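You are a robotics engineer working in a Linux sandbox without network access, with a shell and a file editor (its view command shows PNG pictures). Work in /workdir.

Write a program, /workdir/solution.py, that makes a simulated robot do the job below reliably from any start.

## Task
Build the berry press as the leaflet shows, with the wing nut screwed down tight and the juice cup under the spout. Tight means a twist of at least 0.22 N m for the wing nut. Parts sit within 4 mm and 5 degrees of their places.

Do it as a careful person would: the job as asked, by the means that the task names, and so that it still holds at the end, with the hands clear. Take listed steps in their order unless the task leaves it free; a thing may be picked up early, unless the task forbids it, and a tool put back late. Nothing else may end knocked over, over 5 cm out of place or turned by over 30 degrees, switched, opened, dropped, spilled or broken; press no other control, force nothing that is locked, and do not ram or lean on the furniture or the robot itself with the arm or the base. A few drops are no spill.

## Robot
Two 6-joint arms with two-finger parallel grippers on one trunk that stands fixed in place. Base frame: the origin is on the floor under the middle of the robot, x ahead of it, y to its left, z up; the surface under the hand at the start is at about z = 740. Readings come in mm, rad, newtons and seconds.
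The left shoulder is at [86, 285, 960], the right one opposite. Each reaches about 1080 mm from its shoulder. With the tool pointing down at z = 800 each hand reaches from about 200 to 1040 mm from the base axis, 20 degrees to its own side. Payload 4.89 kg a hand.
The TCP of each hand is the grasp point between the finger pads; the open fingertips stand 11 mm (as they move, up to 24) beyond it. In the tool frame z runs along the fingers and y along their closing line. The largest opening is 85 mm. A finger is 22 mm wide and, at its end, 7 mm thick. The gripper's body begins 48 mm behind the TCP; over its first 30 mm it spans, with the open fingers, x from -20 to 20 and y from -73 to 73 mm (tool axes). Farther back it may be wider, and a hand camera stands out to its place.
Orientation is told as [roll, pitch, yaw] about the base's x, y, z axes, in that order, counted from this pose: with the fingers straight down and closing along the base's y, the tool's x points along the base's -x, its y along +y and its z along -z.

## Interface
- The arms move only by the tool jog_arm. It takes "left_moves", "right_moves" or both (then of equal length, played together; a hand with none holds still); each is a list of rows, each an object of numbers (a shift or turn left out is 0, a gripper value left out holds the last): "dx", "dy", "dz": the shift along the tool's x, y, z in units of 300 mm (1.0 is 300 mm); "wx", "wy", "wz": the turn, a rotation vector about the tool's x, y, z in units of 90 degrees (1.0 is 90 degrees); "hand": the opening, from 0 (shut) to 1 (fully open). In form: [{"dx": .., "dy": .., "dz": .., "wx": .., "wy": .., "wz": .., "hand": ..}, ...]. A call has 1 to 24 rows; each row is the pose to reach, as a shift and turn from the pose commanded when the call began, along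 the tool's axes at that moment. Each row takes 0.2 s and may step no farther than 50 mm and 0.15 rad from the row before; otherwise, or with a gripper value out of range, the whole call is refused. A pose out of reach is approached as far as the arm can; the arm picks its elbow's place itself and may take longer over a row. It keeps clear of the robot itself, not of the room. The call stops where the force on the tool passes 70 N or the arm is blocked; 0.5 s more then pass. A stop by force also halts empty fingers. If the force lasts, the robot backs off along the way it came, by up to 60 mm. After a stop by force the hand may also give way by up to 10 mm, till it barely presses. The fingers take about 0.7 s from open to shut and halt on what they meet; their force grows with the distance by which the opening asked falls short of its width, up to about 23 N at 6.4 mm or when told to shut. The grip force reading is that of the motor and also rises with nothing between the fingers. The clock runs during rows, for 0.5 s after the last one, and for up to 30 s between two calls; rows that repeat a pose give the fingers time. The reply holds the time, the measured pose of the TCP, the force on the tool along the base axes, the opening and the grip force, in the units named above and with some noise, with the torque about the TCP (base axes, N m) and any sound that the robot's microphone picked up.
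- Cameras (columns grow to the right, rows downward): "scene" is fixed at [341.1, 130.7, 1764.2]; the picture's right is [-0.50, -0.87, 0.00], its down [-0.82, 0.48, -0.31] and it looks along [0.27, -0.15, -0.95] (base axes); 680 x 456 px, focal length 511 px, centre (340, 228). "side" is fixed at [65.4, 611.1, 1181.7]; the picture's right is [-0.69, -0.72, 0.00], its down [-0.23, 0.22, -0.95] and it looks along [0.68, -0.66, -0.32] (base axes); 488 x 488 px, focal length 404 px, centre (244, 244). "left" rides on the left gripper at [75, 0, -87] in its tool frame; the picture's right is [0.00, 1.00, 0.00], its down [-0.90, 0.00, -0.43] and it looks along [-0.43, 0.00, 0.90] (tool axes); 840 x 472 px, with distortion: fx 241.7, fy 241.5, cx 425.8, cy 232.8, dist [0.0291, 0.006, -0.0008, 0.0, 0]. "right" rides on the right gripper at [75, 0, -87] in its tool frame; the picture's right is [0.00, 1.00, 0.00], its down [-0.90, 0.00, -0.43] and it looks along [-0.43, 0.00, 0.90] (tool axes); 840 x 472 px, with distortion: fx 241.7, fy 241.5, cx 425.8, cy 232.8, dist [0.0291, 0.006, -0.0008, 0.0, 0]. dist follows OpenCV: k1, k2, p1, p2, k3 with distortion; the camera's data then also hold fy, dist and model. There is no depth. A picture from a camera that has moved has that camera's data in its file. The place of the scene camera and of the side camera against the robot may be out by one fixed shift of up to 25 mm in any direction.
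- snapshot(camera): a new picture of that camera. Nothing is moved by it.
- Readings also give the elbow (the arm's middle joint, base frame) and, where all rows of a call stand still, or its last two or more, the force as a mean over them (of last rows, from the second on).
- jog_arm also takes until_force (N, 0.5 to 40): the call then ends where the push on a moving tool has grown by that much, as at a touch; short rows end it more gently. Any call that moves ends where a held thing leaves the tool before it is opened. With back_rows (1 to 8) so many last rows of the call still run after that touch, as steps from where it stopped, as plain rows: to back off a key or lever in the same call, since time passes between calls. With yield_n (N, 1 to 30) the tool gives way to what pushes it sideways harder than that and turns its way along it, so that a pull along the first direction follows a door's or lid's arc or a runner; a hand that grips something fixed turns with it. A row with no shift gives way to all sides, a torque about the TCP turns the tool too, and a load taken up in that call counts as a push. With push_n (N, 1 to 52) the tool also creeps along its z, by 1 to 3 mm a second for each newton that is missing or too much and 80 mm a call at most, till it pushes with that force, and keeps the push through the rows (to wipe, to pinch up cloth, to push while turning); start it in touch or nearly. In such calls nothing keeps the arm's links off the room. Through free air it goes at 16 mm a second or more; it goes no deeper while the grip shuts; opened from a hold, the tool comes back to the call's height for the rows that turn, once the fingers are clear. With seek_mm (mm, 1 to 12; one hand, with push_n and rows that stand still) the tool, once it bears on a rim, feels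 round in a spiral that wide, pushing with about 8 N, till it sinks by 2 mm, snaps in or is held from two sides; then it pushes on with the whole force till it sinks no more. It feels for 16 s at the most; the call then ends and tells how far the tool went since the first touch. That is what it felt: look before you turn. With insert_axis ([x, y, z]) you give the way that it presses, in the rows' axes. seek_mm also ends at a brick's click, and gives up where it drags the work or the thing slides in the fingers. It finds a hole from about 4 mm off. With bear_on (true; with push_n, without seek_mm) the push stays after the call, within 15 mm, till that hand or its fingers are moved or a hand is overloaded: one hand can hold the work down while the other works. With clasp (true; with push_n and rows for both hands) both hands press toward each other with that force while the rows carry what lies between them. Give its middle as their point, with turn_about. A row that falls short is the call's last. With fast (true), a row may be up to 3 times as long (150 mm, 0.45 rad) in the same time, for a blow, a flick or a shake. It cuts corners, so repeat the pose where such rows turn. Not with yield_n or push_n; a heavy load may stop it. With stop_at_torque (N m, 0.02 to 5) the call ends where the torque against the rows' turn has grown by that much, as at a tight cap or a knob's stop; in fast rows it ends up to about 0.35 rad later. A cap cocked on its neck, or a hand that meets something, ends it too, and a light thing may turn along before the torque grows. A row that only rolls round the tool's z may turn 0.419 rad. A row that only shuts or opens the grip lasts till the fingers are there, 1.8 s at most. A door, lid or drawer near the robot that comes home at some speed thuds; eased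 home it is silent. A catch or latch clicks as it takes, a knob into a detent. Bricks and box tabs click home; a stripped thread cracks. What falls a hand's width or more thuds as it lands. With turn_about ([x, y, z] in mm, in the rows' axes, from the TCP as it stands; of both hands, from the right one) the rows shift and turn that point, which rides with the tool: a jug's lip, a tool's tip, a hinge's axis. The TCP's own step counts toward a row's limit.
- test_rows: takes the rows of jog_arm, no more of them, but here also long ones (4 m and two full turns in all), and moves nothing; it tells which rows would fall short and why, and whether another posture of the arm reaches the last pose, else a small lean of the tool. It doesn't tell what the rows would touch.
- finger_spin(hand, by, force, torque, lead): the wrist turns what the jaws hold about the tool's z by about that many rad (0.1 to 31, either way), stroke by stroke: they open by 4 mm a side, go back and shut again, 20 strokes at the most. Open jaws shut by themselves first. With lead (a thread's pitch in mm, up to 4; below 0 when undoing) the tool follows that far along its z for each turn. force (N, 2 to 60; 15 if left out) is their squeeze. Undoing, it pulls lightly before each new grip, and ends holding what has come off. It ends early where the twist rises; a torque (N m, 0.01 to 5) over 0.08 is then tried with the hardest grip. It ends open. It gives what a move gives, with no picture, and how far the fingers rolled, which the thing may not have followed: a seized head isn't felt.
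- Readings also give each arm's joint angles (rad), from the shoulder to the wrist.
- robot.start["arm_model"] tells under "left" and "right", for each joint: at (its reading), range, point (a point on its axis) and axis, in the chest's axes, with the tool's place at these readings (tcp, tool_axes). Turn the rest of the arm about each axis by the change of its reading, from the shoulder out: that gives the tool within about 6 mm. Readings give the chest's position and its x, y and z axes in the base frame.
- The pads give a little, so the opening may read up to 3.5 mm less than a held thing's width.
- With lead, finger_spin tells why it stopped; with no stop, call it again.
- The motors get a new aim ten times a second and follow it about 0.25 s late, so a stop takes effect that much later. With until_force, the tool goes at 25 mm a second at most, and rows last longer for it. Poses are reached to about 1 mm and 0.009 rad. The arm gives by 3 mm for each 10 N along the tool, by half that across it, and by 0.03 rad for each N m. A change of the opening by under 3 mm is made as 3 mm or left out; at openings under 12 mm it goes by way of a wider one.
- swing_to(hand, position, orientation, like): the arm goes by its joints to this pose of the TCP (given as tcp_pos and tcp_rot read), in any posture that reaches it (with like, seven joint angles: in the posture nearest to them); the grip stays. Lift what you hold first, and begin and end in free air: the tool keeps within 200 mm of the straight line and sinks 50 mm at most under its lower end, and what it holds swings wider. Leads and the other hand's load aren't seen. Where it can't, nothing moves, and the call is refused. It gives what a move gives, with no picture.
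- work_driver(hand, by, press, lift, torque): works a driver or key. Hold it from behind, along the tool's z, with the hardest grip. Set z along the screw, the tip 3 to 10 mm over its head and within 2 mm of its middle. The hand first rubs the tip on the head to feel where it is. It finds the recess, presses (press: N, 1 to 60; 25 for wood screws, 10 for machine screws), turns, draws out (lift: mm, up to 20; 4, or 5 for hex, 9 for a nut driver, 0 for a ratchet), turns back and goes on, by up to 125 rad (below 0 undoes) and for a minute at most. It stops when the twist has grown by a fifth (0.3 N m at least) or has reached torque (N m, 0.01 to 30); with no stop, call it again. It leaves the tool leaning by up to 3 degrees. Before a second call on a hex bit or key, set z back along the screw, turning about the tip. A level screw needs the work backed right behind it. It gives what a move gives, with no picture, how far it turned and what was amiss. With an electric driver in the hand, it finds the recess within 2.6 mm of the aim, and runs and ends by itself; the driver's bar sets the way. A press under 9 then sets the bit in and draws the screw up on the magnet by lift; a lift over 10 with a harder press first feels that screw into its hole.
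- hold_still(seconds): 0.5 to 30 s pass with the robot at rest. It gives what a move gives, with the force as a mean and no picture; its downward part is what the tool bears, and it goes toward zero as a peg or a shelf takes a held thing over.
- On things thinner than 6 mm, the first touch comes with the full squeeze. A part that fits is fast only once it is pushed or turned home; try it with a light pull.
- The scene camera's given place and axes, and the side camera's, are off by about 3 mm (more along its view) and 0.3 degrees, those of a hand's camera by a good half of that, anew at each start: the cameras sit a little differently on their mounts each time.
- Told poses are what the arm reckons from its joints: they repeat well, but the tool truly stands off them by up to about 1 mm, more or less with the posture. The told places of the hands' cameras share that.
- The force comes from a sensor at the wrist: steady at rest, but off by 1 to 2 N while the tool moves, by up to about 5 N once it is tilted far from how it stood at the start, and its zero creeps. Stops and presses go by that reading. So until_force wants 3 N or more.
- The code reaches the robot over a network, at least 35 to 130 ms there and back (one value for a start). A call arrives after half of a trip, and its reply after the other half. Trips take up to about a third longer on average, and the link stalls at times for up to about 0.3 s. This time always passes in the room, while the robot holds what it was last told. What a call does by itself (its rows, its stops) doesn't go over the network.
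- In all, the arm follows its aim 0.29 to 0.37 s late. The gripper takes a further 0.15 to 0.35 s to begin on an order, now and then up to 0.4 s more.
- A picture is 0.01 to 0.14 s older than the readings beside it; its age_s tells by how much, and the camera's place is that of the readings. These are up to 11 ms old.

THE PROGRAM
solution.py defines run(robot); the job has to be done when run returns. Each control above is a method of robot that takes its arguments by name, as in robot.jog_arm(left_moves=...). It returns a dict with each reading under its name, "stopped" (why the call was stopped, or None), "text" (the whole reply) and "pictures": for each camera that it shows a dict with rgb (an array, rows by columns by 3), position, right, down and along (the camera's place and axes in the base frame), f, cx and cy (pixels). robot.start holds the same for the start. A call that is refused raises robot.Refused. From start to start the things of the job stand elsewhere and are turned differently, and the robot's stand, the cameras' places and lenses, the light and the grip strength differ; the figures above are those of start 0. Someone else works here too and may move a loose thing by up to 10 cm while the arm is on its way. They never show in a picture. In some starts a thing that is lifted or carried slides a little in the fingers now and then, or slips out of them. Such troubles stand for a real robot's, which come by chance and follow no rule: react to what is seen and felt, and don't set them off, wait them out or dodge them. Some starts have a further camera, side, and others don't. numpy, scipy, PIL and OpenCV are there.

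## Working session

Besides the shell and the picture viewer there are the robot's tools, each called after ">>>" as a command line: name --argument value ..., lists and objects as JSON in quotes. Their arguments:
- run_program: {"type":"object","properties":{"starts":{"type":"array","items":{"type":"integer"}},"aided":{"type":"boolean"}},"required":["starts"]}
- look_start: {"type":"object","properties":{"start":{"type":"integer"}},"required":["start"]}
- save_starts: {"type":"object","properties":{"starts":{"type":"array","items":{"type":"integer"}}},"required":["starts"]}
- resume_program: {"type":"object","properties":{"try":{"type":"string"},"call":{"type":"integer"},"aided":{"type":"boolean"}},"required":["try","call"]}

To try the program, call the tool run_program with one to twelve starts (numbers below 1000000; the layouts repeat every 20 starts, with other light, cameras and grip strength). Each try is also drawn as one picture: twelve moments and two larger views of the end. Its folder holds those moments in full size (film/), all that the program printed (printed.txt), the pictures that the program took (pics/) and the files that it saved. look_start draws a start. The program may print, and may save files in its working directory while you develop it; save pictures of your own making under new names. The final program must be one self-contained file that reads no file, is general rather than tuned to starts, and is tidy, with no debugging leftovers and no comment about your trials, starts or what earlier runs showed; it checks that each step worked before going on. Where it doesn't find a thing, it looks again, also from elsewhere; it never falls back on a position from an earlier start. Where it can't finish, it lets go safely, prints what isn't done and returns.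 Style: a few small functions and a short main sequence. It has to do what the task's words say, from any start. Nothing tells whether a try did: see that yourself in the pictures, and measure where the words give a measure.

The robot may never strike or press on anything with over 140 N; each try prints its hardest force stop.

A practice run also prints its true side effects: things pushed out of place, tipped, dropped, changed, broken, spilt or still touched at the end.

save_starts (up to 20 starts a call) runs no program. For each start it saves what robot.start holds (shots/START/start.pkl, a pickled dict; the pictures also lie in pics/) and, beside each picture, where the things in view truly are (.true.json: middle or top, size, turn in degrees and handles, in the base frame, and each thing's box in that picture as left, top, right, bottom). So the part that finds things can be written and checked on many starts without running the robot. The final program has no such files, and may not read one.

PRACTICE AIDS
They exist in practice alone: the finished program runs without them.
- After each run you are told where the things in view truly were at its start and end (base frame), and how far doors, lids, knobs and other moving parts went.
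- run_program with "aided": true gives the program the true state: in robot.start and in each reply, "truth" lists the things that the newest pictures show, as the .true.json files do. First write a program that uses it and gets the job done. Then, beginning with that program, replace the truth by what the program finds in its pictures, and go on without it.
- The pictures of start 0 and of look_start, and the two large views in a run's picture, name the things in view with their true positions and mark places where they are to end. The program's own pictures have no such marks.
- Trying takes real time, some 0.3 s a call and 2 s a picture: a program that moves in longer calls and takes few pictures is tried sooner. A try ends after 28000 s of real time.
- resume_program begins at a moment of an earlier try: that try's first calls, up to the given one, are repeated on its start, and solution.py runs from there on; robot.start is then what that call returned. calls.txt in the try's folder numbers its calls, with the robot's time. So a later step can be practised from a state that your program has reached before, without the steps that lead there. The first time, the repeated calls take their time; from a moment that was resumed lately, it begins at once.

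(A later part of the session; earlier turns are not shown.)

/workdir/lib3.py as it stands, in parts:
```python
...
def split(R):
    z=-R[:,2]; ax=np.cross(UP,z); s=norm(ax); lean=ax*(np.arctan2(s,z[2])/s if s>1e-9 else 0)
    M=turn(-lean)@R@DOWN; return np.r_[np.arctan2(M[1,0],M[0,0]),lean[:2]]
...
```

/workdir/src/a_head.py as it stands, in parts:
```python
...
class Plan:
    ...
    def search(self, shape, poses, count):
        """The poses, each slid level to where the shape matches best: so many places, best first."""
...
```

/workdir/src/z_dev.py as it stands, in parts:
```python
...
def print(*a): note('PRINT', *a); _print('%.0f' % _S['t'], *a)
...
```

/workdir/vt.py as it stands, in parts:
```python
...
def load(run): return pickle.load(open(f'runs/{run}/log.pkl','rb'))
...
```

```bash
cd /workdir; python3 - <<'E'
import pickle,glob,re,numpy as np
d=[]
for r in glob.glob('runs/02[36]_start*'):
    T=pickle.load(open(r+'/trace.pkl','rb'))
    for l in open(r+'/notes.txt'):
        if ' take [' in l and re.search(r' w (9|10|2[12])\.',l):
            n=int(l.split()[0]); a,b=T[n-1],T[n]
            h='left' if abs(a['left_grip_width']-float(re.search(r' w ([0-9.]+)',l).group(1)))<.01 else 'right'
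            d.append((round(a[h+'_wrist_force'][2]-b[h+'_wrist_force'][2],1),r[5:],n))
d.sort(); print(len(d),d[:4],d[-12:],np.percentile([x[0] for x in d],[5,50,95]))
E
sed -n 1,60p src/e_right.py | head -0
```

```text
253 [(-0.4, '026_start6', 110), (-0.3, '023_start107', 141), (-0.3, '023_start108', 97), (-0.2, '023_start100', 124)] [(1.5, '026_start9', 311), (1.6, '023_start104', 126), (1.6, '023_start109', 110), (1.6, '026_start1', 121), (1.6, '026_start9', 184), (1.7, '023_start104', 223), (1.7, '026_start7', 157), (1.7, '026_start9', 296), (1.9, '026_start9', 248), (2.0, '026_start17', 172), (2.1, '026_start9', 111), (5.0, '026_start14', 116)] [0.16 0.8  1.5 ]
```

```bash
cd /workdir; ls; wc -l src/*; cat build.sh; cat ed.py
```

```text
body.py
build.sh
ed.py
ev.sh
left0.pkl
lib0.py
lib1.py
lib2.py
lib3.py
meas.py
o1.txt
o2.txt
pics
right0.pkl
runs
shots
solution.py
src
src_017
src_021
src_023b
src_024
start0
strays.pkl
t1.py
t10.py
t11.py
t12.py
t13.py
t14.py
t15.py
t16.py
t17.py
t18.py
t19.py
t2.py
t20.py
t21.py
t22.py
t23.py
t24.py
t25.py
t26.py
t27.py
t28.py
t29.py
t3.py
t30.py
t4.py
t5.py
t6.py
t7.py
t8.py
t9.py
t_dims.py
t_lib.py
t_mock.py
t_parts.py
tr.py
truth.py
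v
vt.py
x1.py
x_drop.py
x_exp.py
x_fall.py
x_feed.py
  381 src/a_head.py
  111 src/b_find.py
  156 src/b_stray.py
  146 src/c_arm.py
  535 src/d_job.py
  226 src/e_right.py
   34 src/f_run.py
   80 src/z_dev.py
 1669 total
#!/bin/bash
# build.sh [final] : concatenates the sources into solution.py
cd /workdir; cat src/[a-f]_*.py > solution.py
[ "$1" = final ] || cat src/z_dev.py >> solution.py
[ -n "$2" ] && cat $2 >> solution.py
python3 -c "import solution" && wc -l solution.py
def sub(f,a,b):
    f='/workdir/'+f; s=open(f).read(); assert s.count(a)==1,(f,a,s.count(a)); open(f,'w').write(s.replace(a,b))
def between(f,a,b,new):
    f='/workdir/'+f; s=open(f).read(); i=s.index(a); j=s.index(b,i) if b else len(s); open(f,'w').write(s[:i]+new+s[j:])
A,B,S,C,D,E,F,Z=['src/'+n+'.py' for n in 'a_head b_find b_stray c_arm d_job e_right f_run z_dev'.split()]
```

```bash
cd /workdir; cat src/a_head.py src/c_arm.py
```

```text
"""Builds the berry press: board, staves, hoop, spacers, washer, wing nut and cup.

Things are found by fitting their outlines to the edges in the hand cameras' pictures.
Lengths are in mm and angles in rad. A pose is a 4x4 matrix in the base frame; a thing's
origin is the middle of its underside, and the x axis of the press runs along its spout.
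"""
from collections import namedtuple
from itertools import combinations, product

import cv2
import numpy as np
from numpy.linalg import inv, norm
from scipy.spatial import ConvexHull
from scipy.spatial.transform import Rotation

TABLE, TRAY = 740.0, 752.0
UP = np.array([0.0, 0.0, 1.0])

# rings: (radius, height) of the round edges seen from above; foot: radius of the underside;
# width: what the jaws close on; clear: how far above the underside the fingertips stay.
Kind = namedtuple("Kind", "name radius height rings foot width clear")
BOARD = Kind("pressing board", 49, 34, ((21.2, 34), (6.7, 34), (48.5, 13.8)), 48.8, 44, 18)
HOOP = Kind("hoop", 68, 19, ((67.5, 18.7), (54.9, 18.7)), 67.6, 13, 7)
SPACER = Kind("spacer", 24, 28, ((23.6, 28), (8.9, 28), (6.9, 25.8)), 24.0, 47, 5)
WASHER = Kind("washer", 19, 10, ((18.5, 9.7), (8.1, 9.7)), 19.2, 37, 1.5)
NUT = Kind("wing nut", 36, 29, ((12.5, 20), (8.0, 20)), 13.0, 25, 3)
CUP = Kind("cup", 28, 42, ((27.1, 42.4), (24.4, 42.4)), 25.5, 53, 14)
KINDS = (BOARD, HOOP, SPACER, WASHER, NUT, CUP)
PLANK = Kind("stave", 11, 110, (), 5, 10, 0)

# The press, with heights above the table.
FLOOR, ROD_TOP, STAVE_TOP, TONGUE = 84, 236, 172, 5
POCKET_RADIUS, CUP_DISTANCE = 55.8, 136.3
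STAVE = np.array([22.0, 10.0, 110.0])
SOCKETS = [(x, y) for y in (-67.5, -22.5, 22.5, 67.5) for x in (-75, 0, 75)]
SEAT_HOOP, SEAT_NUT = 156, 212

CLEAR = 1030  # height of the TCP at which the fingers pass over the finished press
LOW = 808  # height at which a carried part passes over the other loose ones
LOWEST = 933  # height of the TCP at which the palm still clears the rod
PITCHES = (0, 0.14, 0.28, 0.42)  # leaning the hand back adds reach
TIGHT = 0.32  # N m
BACK = 50  # how far the hand stands off before it closes in on a fallen part
ATTEMPTS = 8


class Trouble(Exception):
    """A step went wrong in a way that another attempt may mend."""


def attempt(step, *arguments):
    """The step's result; None, with a word on why, if it runs into trouble."""
    try:
        return step(*arguments)
    except Trouble as trouble:
        print(f"Trouble: {trouble}")
        return None


# ---------------------------------------------------------------- geometry

def frame(at=(0, 0, 0), turn=(0, 0, 0)):
    pose = np.eye(4)
    pose[:3, :3], pose[:3, 3] = Rotation.from_rotvec(turn).as_matrix(), at
    return pose


def upright(at, yaw=0.0):
    return frame(at, yaw * UP)


def apply(pose, points):
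    return np.asarray(points, float) @ pose[:3, :3].T + pose[:3, 3]


def shifted(pose, by):
    return frame(by) @ pose


def nudged(pose, step):
    """The pose shifted by step[:3] and turned about its own origin by step[3:]."""
    return frame(pose[:3, 3] + step[:3], step[3:]) @ shifted(pose, -pose[:3, 3])


def yaw_of(pose):
    return np.arctan2(pose[1, 0], pose[0, 0])


def tilt_of(pose):
    """The level rotation vector that takes the vertical into the pose's z axis."""
    axis = np.cross(UP, pose[:3, 2])
    return axis * np.arctan2(norm(axis), pose[2, 2]) / max(norm(axis), 1e-9)


def angle_of(pose):
    return Rotation.from_matrix(pose[:3, :3]).magnitude()


def apart(a, b):
    return norm(a[:2, 3] - b[:2, 3])


def wrap(angle, period=2 * np.pi):
    return (angle + period / 2) % period - period / 2


# ---------------------------------------------------------------- outlines
# An outline is an (n, 2, 3) array of short strokes along a thing's edges. A shape is a
# function that gives the outline seen from an eye, both in the thing's own frame.

def arc(radius, z, count, middle=0.0, half=np.pi):
    angle = middle + half * (2 * (np.arange(count) + 0.5) / count - 1)[:, None] + [0, 0.01]
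    return np.stack([radius * np.cos(angle), radius * np.sin(angle), np.full_like(angle, z)], -1)


def line(a, b, count):
    along = ((np.arange(count) + 1) / (count + 1))[:, None] + [0, 0.01]
    return np.array(a) + along[..., None] * np.subtract(b, a)


def rectangle(x, y, z, x_count, y_count):
    return np.vstack([line((-x, s * y, z), (x, s * y, z), x_count) for s in (-1, 1)]
                     + [line((s * x, -y, z), (s * x, y, z), y_count) for s in (-1, 1)])


def cylinder(radius, low, high, taper=0):
    return np.vstack([arc(radius - taper, low, 20)[:, 0], arc(radius, high, 20)[:, 0]])


def hoop_pieces(z):
    return [np.vstack([arc(r, z + rise, 3, k * np.pi / 6, 0.42)[:, 0] for r in (54, 69) for rise in (0, HOOP.height)])
            for k in range(12)]


def box(size):
    return np.array(list(product((-0.5, 0.5), (-0.5, 0.5), (0, 1)))) * size


def ring_outline(kind):
    return np.vstack([arc(radius, z, int(14 + radius / 2)) for radius, z in kind.rings])


def top_shape(kind):
    outline = ring_outline(kind)
    return lambda eye: outline


def wing_outline(eye_x):
    ridge = [line((13, y, 18.5), (30, y, 28), 4) for y in (-2.8, 2.8)] + [line((30, y, 28), (36, y, 24), 1) for y in (-2.8, 2.8)]
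    end = 10 if eye_x > 36 else 24
    return np.vstack(ridge + [line((35.7, -3, end), (35.7, 3, end), 2)])


def part_shape(kind):
    def shape(eye):
        parts = [ring_outline(kind)]
        spread = np.hypot(*eye[:2])
        if spread > kind.foot + 0.2 * eye[2]:
            half = 0.75 * np.arccos(kind.foot / spread)
            parts.append(arc(kind.foot, 0.3, 10, np.arctan2(eye[1], eye[0]), half))
        if kind is NUT:
            parts += [wing_outline(-eye[0]) * (-1, 1, 1), wing_outline(eye[0])]
        return np.vstack(parts)
    return shape


def press_shape(eye):
    sector = np.vstack([rectangle(5.1, 11.05, FLOOR, 2, 3) + [POCKET_RADIUS, 0, 0],
                        line((69.6, -18.6, FLOOR), (69.6, 18.6, FLOOR), 5)])
    parts = [apply(upright((0, 0, 0), k * np.pi / 6), sector) for k in range(12)]
    parts += [arc(radius, 75.4, 60, np.pi, np.pi - 0.3) for radius in (91.9, 94.8)]
    parts += [line((100, y, 4.6), (136, y, 4.6), 8) for y in (-34.2, 34.2)]
    return np.vstack(parts + [arc(34.2, 4.6, 24, 0, np.pi / 2) + [136, 0, 0]])


def stave_top():
    return rectangle(10.5, 4.6, STAVE[2] - 0.3, 4, 2)


def stave_shape(eye):
    corners = [(x, y) for x in (-11, 11) for y in (-5, 5) if eye[0] * x > x * x or eye[1] * y > y * y]
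    return np.vstack([stave_top()] + [line((x, y, 80), (x, y, 108), 3) for x, y in corners])


def rack_shape(sockets):
    outline = np.vstack([rectangle(110, 92.4, 0, 30, 30)] + [stave_top() + [x, y, 0] for x, y in sockets])
    return lambda eye: outline


# ---------------------------------------------------------------- pictures

def fingertip(width):
    """How far the fingertips stand beyond the TCP at this opening."""
    return np.sqrt(57.15 ** 2 - (width / 2 - 5.2) ** 2) - 32.4


def sample(image, pixels):
    flat = np.clip(pixels, -9, 2000).astype(np.float32).reshape(-1, pixels.shape[-2], 2)
    values = cv2.remap(image, flat, None, cv2.INTER_LINEAR, borderMode=cv2.BORDER_REPLICATE)
    return values.reshape(pixels.shape[:-1] + image.shape[2:])


def edge_field(image, grain):
    """Two channels: the cosine and sine of twice the edges' direction, faded where they are faint."""
    gx, gy = (cv2.Sobel(image, cv2.CV_32F, *order, scale=1 / 8) for order in ((1, 0), (0, 1)))
    xx, yy, xy = (gx * gx).sum(2), (gy * gy).sum(2), (gx * gy).sum(2)
    return np.dstack([yy - xx, -2 * xy]) / (xx + yy + np.float32(grain ** 2))[..., None]


def doubled(strokes):
    angle = 2 * np.arctan2(*np.moveaxis(strokes[..., 1, :2] - strokes[..., 0, :2], -1, 0)[::-1])
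    return np.stack([np.cos(angle), np.sin(angle)], -1)


class View:
    """A hand camera's picture, with a map of what is hidden in it."""

    def __init__(self, picture, arm):
        self.arm, self.lens, self.tool = arm, picture, arm.pose
        self.image = cv2.GaussianBlur(np.sqrt(picture["rgb"].astype(np.float32) / 255), (0, 0), 0.6)
        self.grain = max(0.015, 2.5 * np.median(norm(np.diff(self.image, axis=0), axis=2)))
        self.field = edge_field(self.image, self.grain)
        axes = np.array([picture["right"], picture["down"], picture["along"]]).T
        self.told = frame(picture["position"], Rotation.from_matrix(axes).as_rotvec())
        self.cover = np.zeros(self.image.shape[:2], np.float32)
        self.cover[:3] = self.cover[375:] = self.cover[:, :3] = self.cover[:, -3:] = 9999
        half, tip = arm.width / 2, fingertip(arm.width)
        finger = [(x, half + y, z - tip) for x in (-12, 12) for y, z in ((-0.5, -1), (8, -1), (15, 22), (15, 40), (-0.5, 40))]
        links = [(x, half + y, z - tip) for x, y, z in ((8, 3, 42), (8, 29, 49), (-11, 0, 38), (40, 75, 70), (40, 0, 70))]
        for corners, side in product((finger, links), (-1, 1)):
            self.hide(apply(arm.pose, np.multiply(corners, (1, side, 1))), 9999)

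    @property
    def camera(self):
        return self.told @ self.arm.mount

    def project(self, points):
        local = apply(inv(self.camera), points)
        x, y = np.moveaxis(local[..., :2] / np.maximum(local[..., 2:], 1), -1, 0)
        k1, k2, p1, p2, k3 = self.lens["dist"]
        r = x * x + y * y
        gain = 1 + r * (k1 + r * (k2 + r * k3))
        u = x * gain + 2 * p1 * x * y + p2 * (r + 2 * x * x)
        v = y * gain + 2 * p2 * x * y + p1 * (r + 2 * y * y)
        return np.stack([self.lens["f"] * u + self.lens["cx"], self.lens["fy"] * v + self.lens["cy"]], -1)

    def hide(self, corners, below=None):
        """Marks a convex body as hiding what lies lower than it."""
        mask = np.zeros(self.cover.shape, np.uint8)
        hull = cv2.convexHull(np.clip(self.project(corners), -3000, 3000).round().astype(np.int32))
        cv2.fillConvexPoly(mask, hull, 1)
        below = corners[:, 2].min() + 1 if below is None else below
        self.cover = np.maximum(self.cover, cv2.dilate(mask, None) * np.float32(below))

    def sees(self, points):
        return sample(self.cover, self.project(points)) < points[..., 2]

    def outline(self, shape, pose):
        """The strokes of the shape that are in sight, in its own frame, and their share of all."""
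        strokes = shape(apply(inv(pose), self.camera[:3, 3]))
        seen = self.sees(apply(pose, strokes[:, 0]))
        return strokes[seen], seen.mean()

    def contrast(self, strokes):
        """From -1 to 1: how well the picture's edges run along each stroke."""
        pixels = self.project(strokes)
        return (sample(self.field, pixels[..., 0, :]) * doubled(pixels)).sum(-1)

    def colour(self, points):
        return np.median(sample(self.image, self.project(points)), 0) ** 2

    def edges(self, strokes, reach):
        """The strongest edge across each stroke: its pixel, its normal and whether there is one."""
        start, end = np.moveaxis(self.project(strokes), 1, 0)
        normal = (end - start)[:, ::-1] * [-1, 1] / norm(end - start, axis=1)[:, None]
        offsets = np.arange(-reach - 1, reach + 1.1, 0.25)
        profile = sample(self.image, start[:, None] + offsets[:, None] * normal[:, None])
        slope, offsets = norm(profile[:, 6:] - profile[:, :-6], axis=2) / 1.5, offsets[3:-3]
        peak = (slope[:, 1:-1] >= slope[:, :-2]) & (slope[:, 1:-1] > slope[:, 2:])
        rank = peak * slope[:, 1:-1] * np.exp(-(offsets[1:-1] / reach) ** 2)
        best, rows = rank.argmax(1) + 1, np.arange(len(strokes))
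        before, top, after = (slope[rows, best + k] for k in (-1, 0, 1))
        offset = offsets[best] + 0.25 * np.clip((before - after) / (2 * (before - 2 * top + after) - 1e-9), -1, 1)
        return start + offset[:, None] * normal, normal, (rank.max(1) > 0) & (top > 0.7 * self.grain)


class Plan:
    """A view redrawn as seen from straight above, for sliding outlines over an area."""
    STEP, BORDER = 1.4, 106

    def __init__(self, view, middle=None, span=(220, 260)):
        self.view, self.fields = view, {}
        middle = apply(view.tool, (-15, 0, 0)) if middle is None else middle
        self.x, self.y = (m + self.STEP * np.arange(-int(s / self.STEP) - self.BORDER, int(s / self.STEP) + self.BORDER)
                          for m, s in zip(middle, span))

    def field(self, z):
        if z not in self.fields:
            x, y = np.meshgrid(self.x[::4], self.y[::4])
            coarse = self.view.project(np.dstack([x, y, np.full_like(x, z)])).clip(-99, 2000).astype(np.float32)
            pixels = cv2.warpAffine(coarse, np.diag([4.0, 4, 1])[:2], (len(self.x), len(self.y)))
            field = edge_field(sample(self.view.image, pixels), 1.5 * self.view.grain)
            self.fields[z] = cv2.split(field * (sample(self.view.cover, pixels) < z)[..., None])
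        return self.fields[z]

    def search(self, shape, poses, count):
        """The poses, each slid level to where the shape matches best: so many places, best first."""
        b, scores = self.BORDER, []
        eye = self.view.camera[:3, 3] - (self.x.mean(), self.y.mean(), 0)
        for pose in poses:
            strokes = apply(pose, shape(apply(inv(pose), eye)))
            score = np.zeros((len(self.y) - 2 * b, len(self.x) - 2 * b), np.float32)
            directions = doubled((strokes - eye) / (eye[2] - strokes[..., 2:])) / len(strokes)
            for (x, y, z), weights in zip(strokes[:, 0], directions):
                column, row = b + round(x / self.STEP), b + round(y / self.STEP)
                for channel, weight in zip(self.field(2 * round(z / 2)), weights):
                    cv2.scaleAdd(channel[row:row + score.shape[0], column:column + score.shape[1]], weight, score, score)
            scores.append(score)
        best = np.max(scores, 0)
        rows, columns = np.nonzero((best == cv2.dilate(best, np.ones((15, 15)))) & (best > 0.15))
        peaks = sorted(zip(rows, columns), key=lambda peak: -best[peak])[:count]
        return [shifted(poses[np.argmax([s[r, c] for s in scores])], (self.x[b + c], self.y[b + r], 0)) for r, c in peaks]


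# ---------------------------------------------------------------- fitting
# How far a fit may be expected to move a pose: x, y, z and the turns about them.
FLAT = (20, 20, 0, 0, 0, 0.3)
LOOSE = (20, 20, 6, 0.2, 0.2, 0.3)
MOUNT = (2, 2, 2, 0.004, 0.004, 0.004)


def fit(views, shape, pose, spread=FLAT, reaches=(3, 2, 1.5, 1.2), calibrate=False):
    """Draws the shape onto the views' edges; with calibrate, the camera's mount is fitted as well."""
    arm = views[0].arm
    mount, scale = arm.mount, np.r_[spread, np.multiply(MOUNT, calibrate)]
    free = np.flatnonzero(scale)
    state = np.zeros(12)
    for reach in reaches:
        found = []
        for view in views:
            strokes = view.outline(shape, nudged(pose, state[:6]))[0]
            if len(strokes):
                pixels, normals, real = view.edges(apply(nudged(pose, state[:6]), strokes), reach)
                found.append((view, strokes[real, 0], pixels[real], normals[real]))

        def misses(trial):
            now, arm.mount = nudged(pose, trial[:6]), nudged(mount, trial[6:])
            return np.concatenate([[]] + [((view.project(apply(now, points)) - pixels) * normals).sum(1)
                                          for view, points, pixels, normals in found])

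        for _ in range(3):
            miss = misses(state)
            slopes = np.array([misses(state + 1e-4 * scale * np.eye(12)[k]) - miss for k in free]) / 1e-4
            weighted = slopes / (1 + (miss / (0.3 * reach)) ** 2) / (0.5 * reach) ** 2
            pull = weighted @ miss + state[free] / scale[free]
            state[free] -= scale[free] * np.linalg.solve(weighted @ slopes.T + np.eye(len(free)), pull)
        arm.mount = nudged(mount, state[6:])
    return nudged(pose, state[:6])


def quality(view, shape, pose, least=0.35):
    """The mean contrast along the shape's outline; 0 if too little of it is in sight."""
    strokes, share = view.outline(shape, pose)
    return view.contrast(apply(pose, strokes)).mean() if share >= least else 0.0


def slide(view, shape, pose, span, axes=np.eye(3)[:2]):
    """The pose shifted along two axes, by up to span, to where the outline matches best."""
    strokes = view.outline(shape, pose)[0]
    if not len(strokes):
        return pose
    shifts = np.array(list(product(np.linspace(-span, span, 17), repeat=2))) @ axes
    scores = view.contrast(apply(pose, strokes) + shifts[:, None, None]).mean(1)
    return shifted(pose, shifts[scores.argmax()])


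def spin(view, shape, pose, angles):
    """The pose turned about its z axis by that angle at which the outline matches best."""
    return max((pose @ upright((0, 0, 0), a) for a in angles), key=lambda p: quality(view, shape, p, 0.1))


# ---------------------------------------------------------------- the arms

class Arm:
    """One arm. Its pose is the TCP's, with z up the wrist and x away from the camera."""
    STRETCH = 811

    def __init__(self, robot, name):
        self.robot, self.name, self.side = robot, name, 1 if name == "left" else -1
        self.base = np.add(robot.start["chest position"], robot.start["arm_model"][name]["point"][0])
        self.mount = np.eye(4)  # the camera's true pose against its told one
        self.load = np.eye(4)  # the held thing's pose in the hand
        self.origin = None  # the hand's pose where that thing can be put back; None when it is empty
        self.parted = np.eye(4)  # a thing's pose as it last left the fingers
        self.read(robot.start)

    def read(self, reply):
        turn = Rotation.from_euler("xyz", reply[f"{self.name}_tcp_rot"])
        self.pose = frame(reply[f"{self.name}_tcp_pos"], turn.as_rotvec())
        self.width, self.twist = reply[f"{self.name}_grip_width"], reply[f"{self.name}_ft_torque"][2]

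    def look(self):
        return View(self.robot.snapshot(camera=self.name)["pictures"][self.name], self)

    def bearing(self, pose):
        return np.arctan2(pose[1, 3] - self.base[1], pose[0, 3] - self.base[0])

    def wrist(self, pose):
        """The joints of the wrist at this pose, from the hand to the forearm."""
        outer = apply(pose, (0, 0, 242)) - self.base
        swing = np.arctan2(outer[1], outer[0]) + self.side * np.arcsin(134 / norm(outer[:2]))
        across = np.array([-np.sin(swing), np.cos(swing), 0])
        link = np.cross(across, pose[:3, 2])
        inner = outer - 100 * link / norm(link)
        return self.base + [outer, inner, inner - across * (inner @ across)]

    def stretch(self, pose):
        return norm(self.wrist(pose)[-1] - self.base)

    def reaches(self, pose, twist=2.1):
        """Tells whether the arm gets to this pose with the hand turned by less than twist, and short of its stop."""
        outer, inner, forearm = self.wrist(pose)
        return (norm(forearm - self.base) < self.STRETCH - 5 and abs(wrap(yaw_of(pose) - self.bearing(pose))) < twist
                and pose[:3, 0] @ (outer - inner) > 100 * np.cos(2.95))

    def leaned(self, pose):
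        """The pose, leaned toward the shoulder about the load's origin as far as the reach asks."""
        axis = np.cross(pose[:3, 3] - self.base, UP)
        for angle in np.arange(0, 0.9, 0.01):
            lean = nudged(pose @ self.load, np.r_[0, 0, 0, angle * axis / norm(axis)]) @ inv(self.load)
            if self.stretch(lean) < self.STRETCH:
                return lean
        raise Trouble(f"the way leads out of the {self.name} arm's reach")

    def jog(self, steps, opening=None, **options):
        """Plays shifts and turns in the hand's frame as rows; tells why it was stopped, if it was."""
        scale = np.array([-300, 300, -300, -np.pi / 2, np.pi / 2, -np.pi / 2])
        grip = {} if opening is None else {"hand": opening / 85}
        rows = [dict(zip(("dx", "dy", "dz", "wx", "wy", "wz"), (step / scale).tolist()), **grip) for step in steps]
        try:
            reply = self.robot.jog_arm(**{f"{self.name}_moves": rows}, **options)
        except self.robot.Refused as refusal:
            raise Trouble(f"a move was refused: {refusal}")
        self.read(reply)
        if self.origin is not None and (self.width < 5 or "left the tool" in (reply["stopped"] or "")):
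            self.parted, self.load, self.origin = self.held, np.eye(4), None
            raise Trouble("the part slipped out of the fingers")
        return reply["stopped"]

    def follow(self, poses, opening=None, **options):
        for first in range(0, len(poses), 20):
            steps = [inv(self.pose) @ pose for pose in poses[first:first + 20]]
            steps = [np.r_[step[:3, 3], Rotation.from_matrix(step[:3, :3]).as_rotvec()] for step in steps]
            stopped = self.jog(steps + steps[-1:], opening, **options)
            if stopped:
                return stopped
        return None

    def coordinates(self, pose):
        """Place, tilt and yaw; the yaw is counted so that it never runs through the wrist's stop."""
        yaw, bearing = yaw_of(frame(turn=-tilt_of(pose)) @ pose), self.bearing(pose)
        return np.r_[pose[:3, 3], tilt_of(pose), bearing + wrap(yaw - bearing)]

    def path(self, goals, pace, ease=0):
        """Poses on the straight ways from goal to goal, at most pace apart, and closer at both ends."""
        knots = np.array([self.coordinates(pose) for pose in [self.pose] + goals])

        def along(share):
            point = np.array([np.interp(share, range(len(knots)), column) for column in knots.T])
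            return self.leaned(frame(point[:3], point[3:6]) @ upright((0, 0, 0), point[6]))

        shares = np.linspace(0, len(goals), 12 * len(goals) + 1)
        poses = [self.pose] + [along(share) for share in shares[1:]]
        hops = [inv(a) @ b for a, b in zip(poses, poses[1:])]
        rows = np.cumsum([0] + [max(norm(hop[:3, 3]) / pace, angle_of(hop) / 0.125, 1e-6) for hop in hops])
        count = int(np.ceil(rows[-1])) + (ease if rows[-1] > 0.3 else 0)
        speed = np.minimum(np.minimum(np.arange(count), np.arange(count)[::-1]) + 0.5, max(ease, 0.5))
        return [along(share) for share in np.interp(np.cumsum(speed) / speed.sum() * rows[-1], rows, shares)]

    def move(self, *goals, opening=None, within=3.0):
        """Moves through free air, gently with a load, and corrects what the load's origin is then off by."""
        poses = self.path(list(goals), 45 if self.origin is None else 26, 2)
        stopped = self.follow(poses, opening)
        for _ in range(3):
            miss = (poses[-1] @ self.load - self.pose @ self.load)[:3, 3]
            if stopped or norm(miss) > 25:
                raise Trouble(f"the {self.name} arm did not get where it was sent: {stopped}")
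            if norm(miss) < within:
                return
            stopped = self.follow([shifted(self.pose, miss)])

    def feel(self, goal, force, pace=5):
        """Moves slowly, and stops at a touch of this force; tells whether it touched."""
        return bool(self.follow(self.path([goal], pace), until_force=force))

    def rise(self, z):
        if z > self.pose[2, 3] + 3:
            self.move(shifted(self.pose, (z - self.pose[2, 3]) * UP))

    def back_off(self):
        self.move(self.pose @ frame((0, 0, BACK)))

    def grip(self, opening):
        self.jog([np.zeros(6)], opening)

    def take(self, pose, width):
        """Shuts the jaws on the thing at this pose."""
        self.grip(0)
        if abs(self.width - width) > 4:
            self.grip(min(width + 16, 85))
            raise Trouble(f"the jaws closed to {self.width} mm instead of {width} mm")
        self.load, self.origin = inv(self.pose) @ pose, self.pose

    def release(self, opening):
        self.parted, self.load, self.origin = self.held, np.eye(4), None
        self.grip(opening)

    @property
    def held(self):
        return self.pose @ self.load

    def holding(self, at, yaw, load=None):
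        """The hand's pose, headed along yaw, that has the load stand upright at this place."""
        hand = inv(self.load if load is None else load)
        return upright(at, yaw - yaw_of(hand)) @ hand
```

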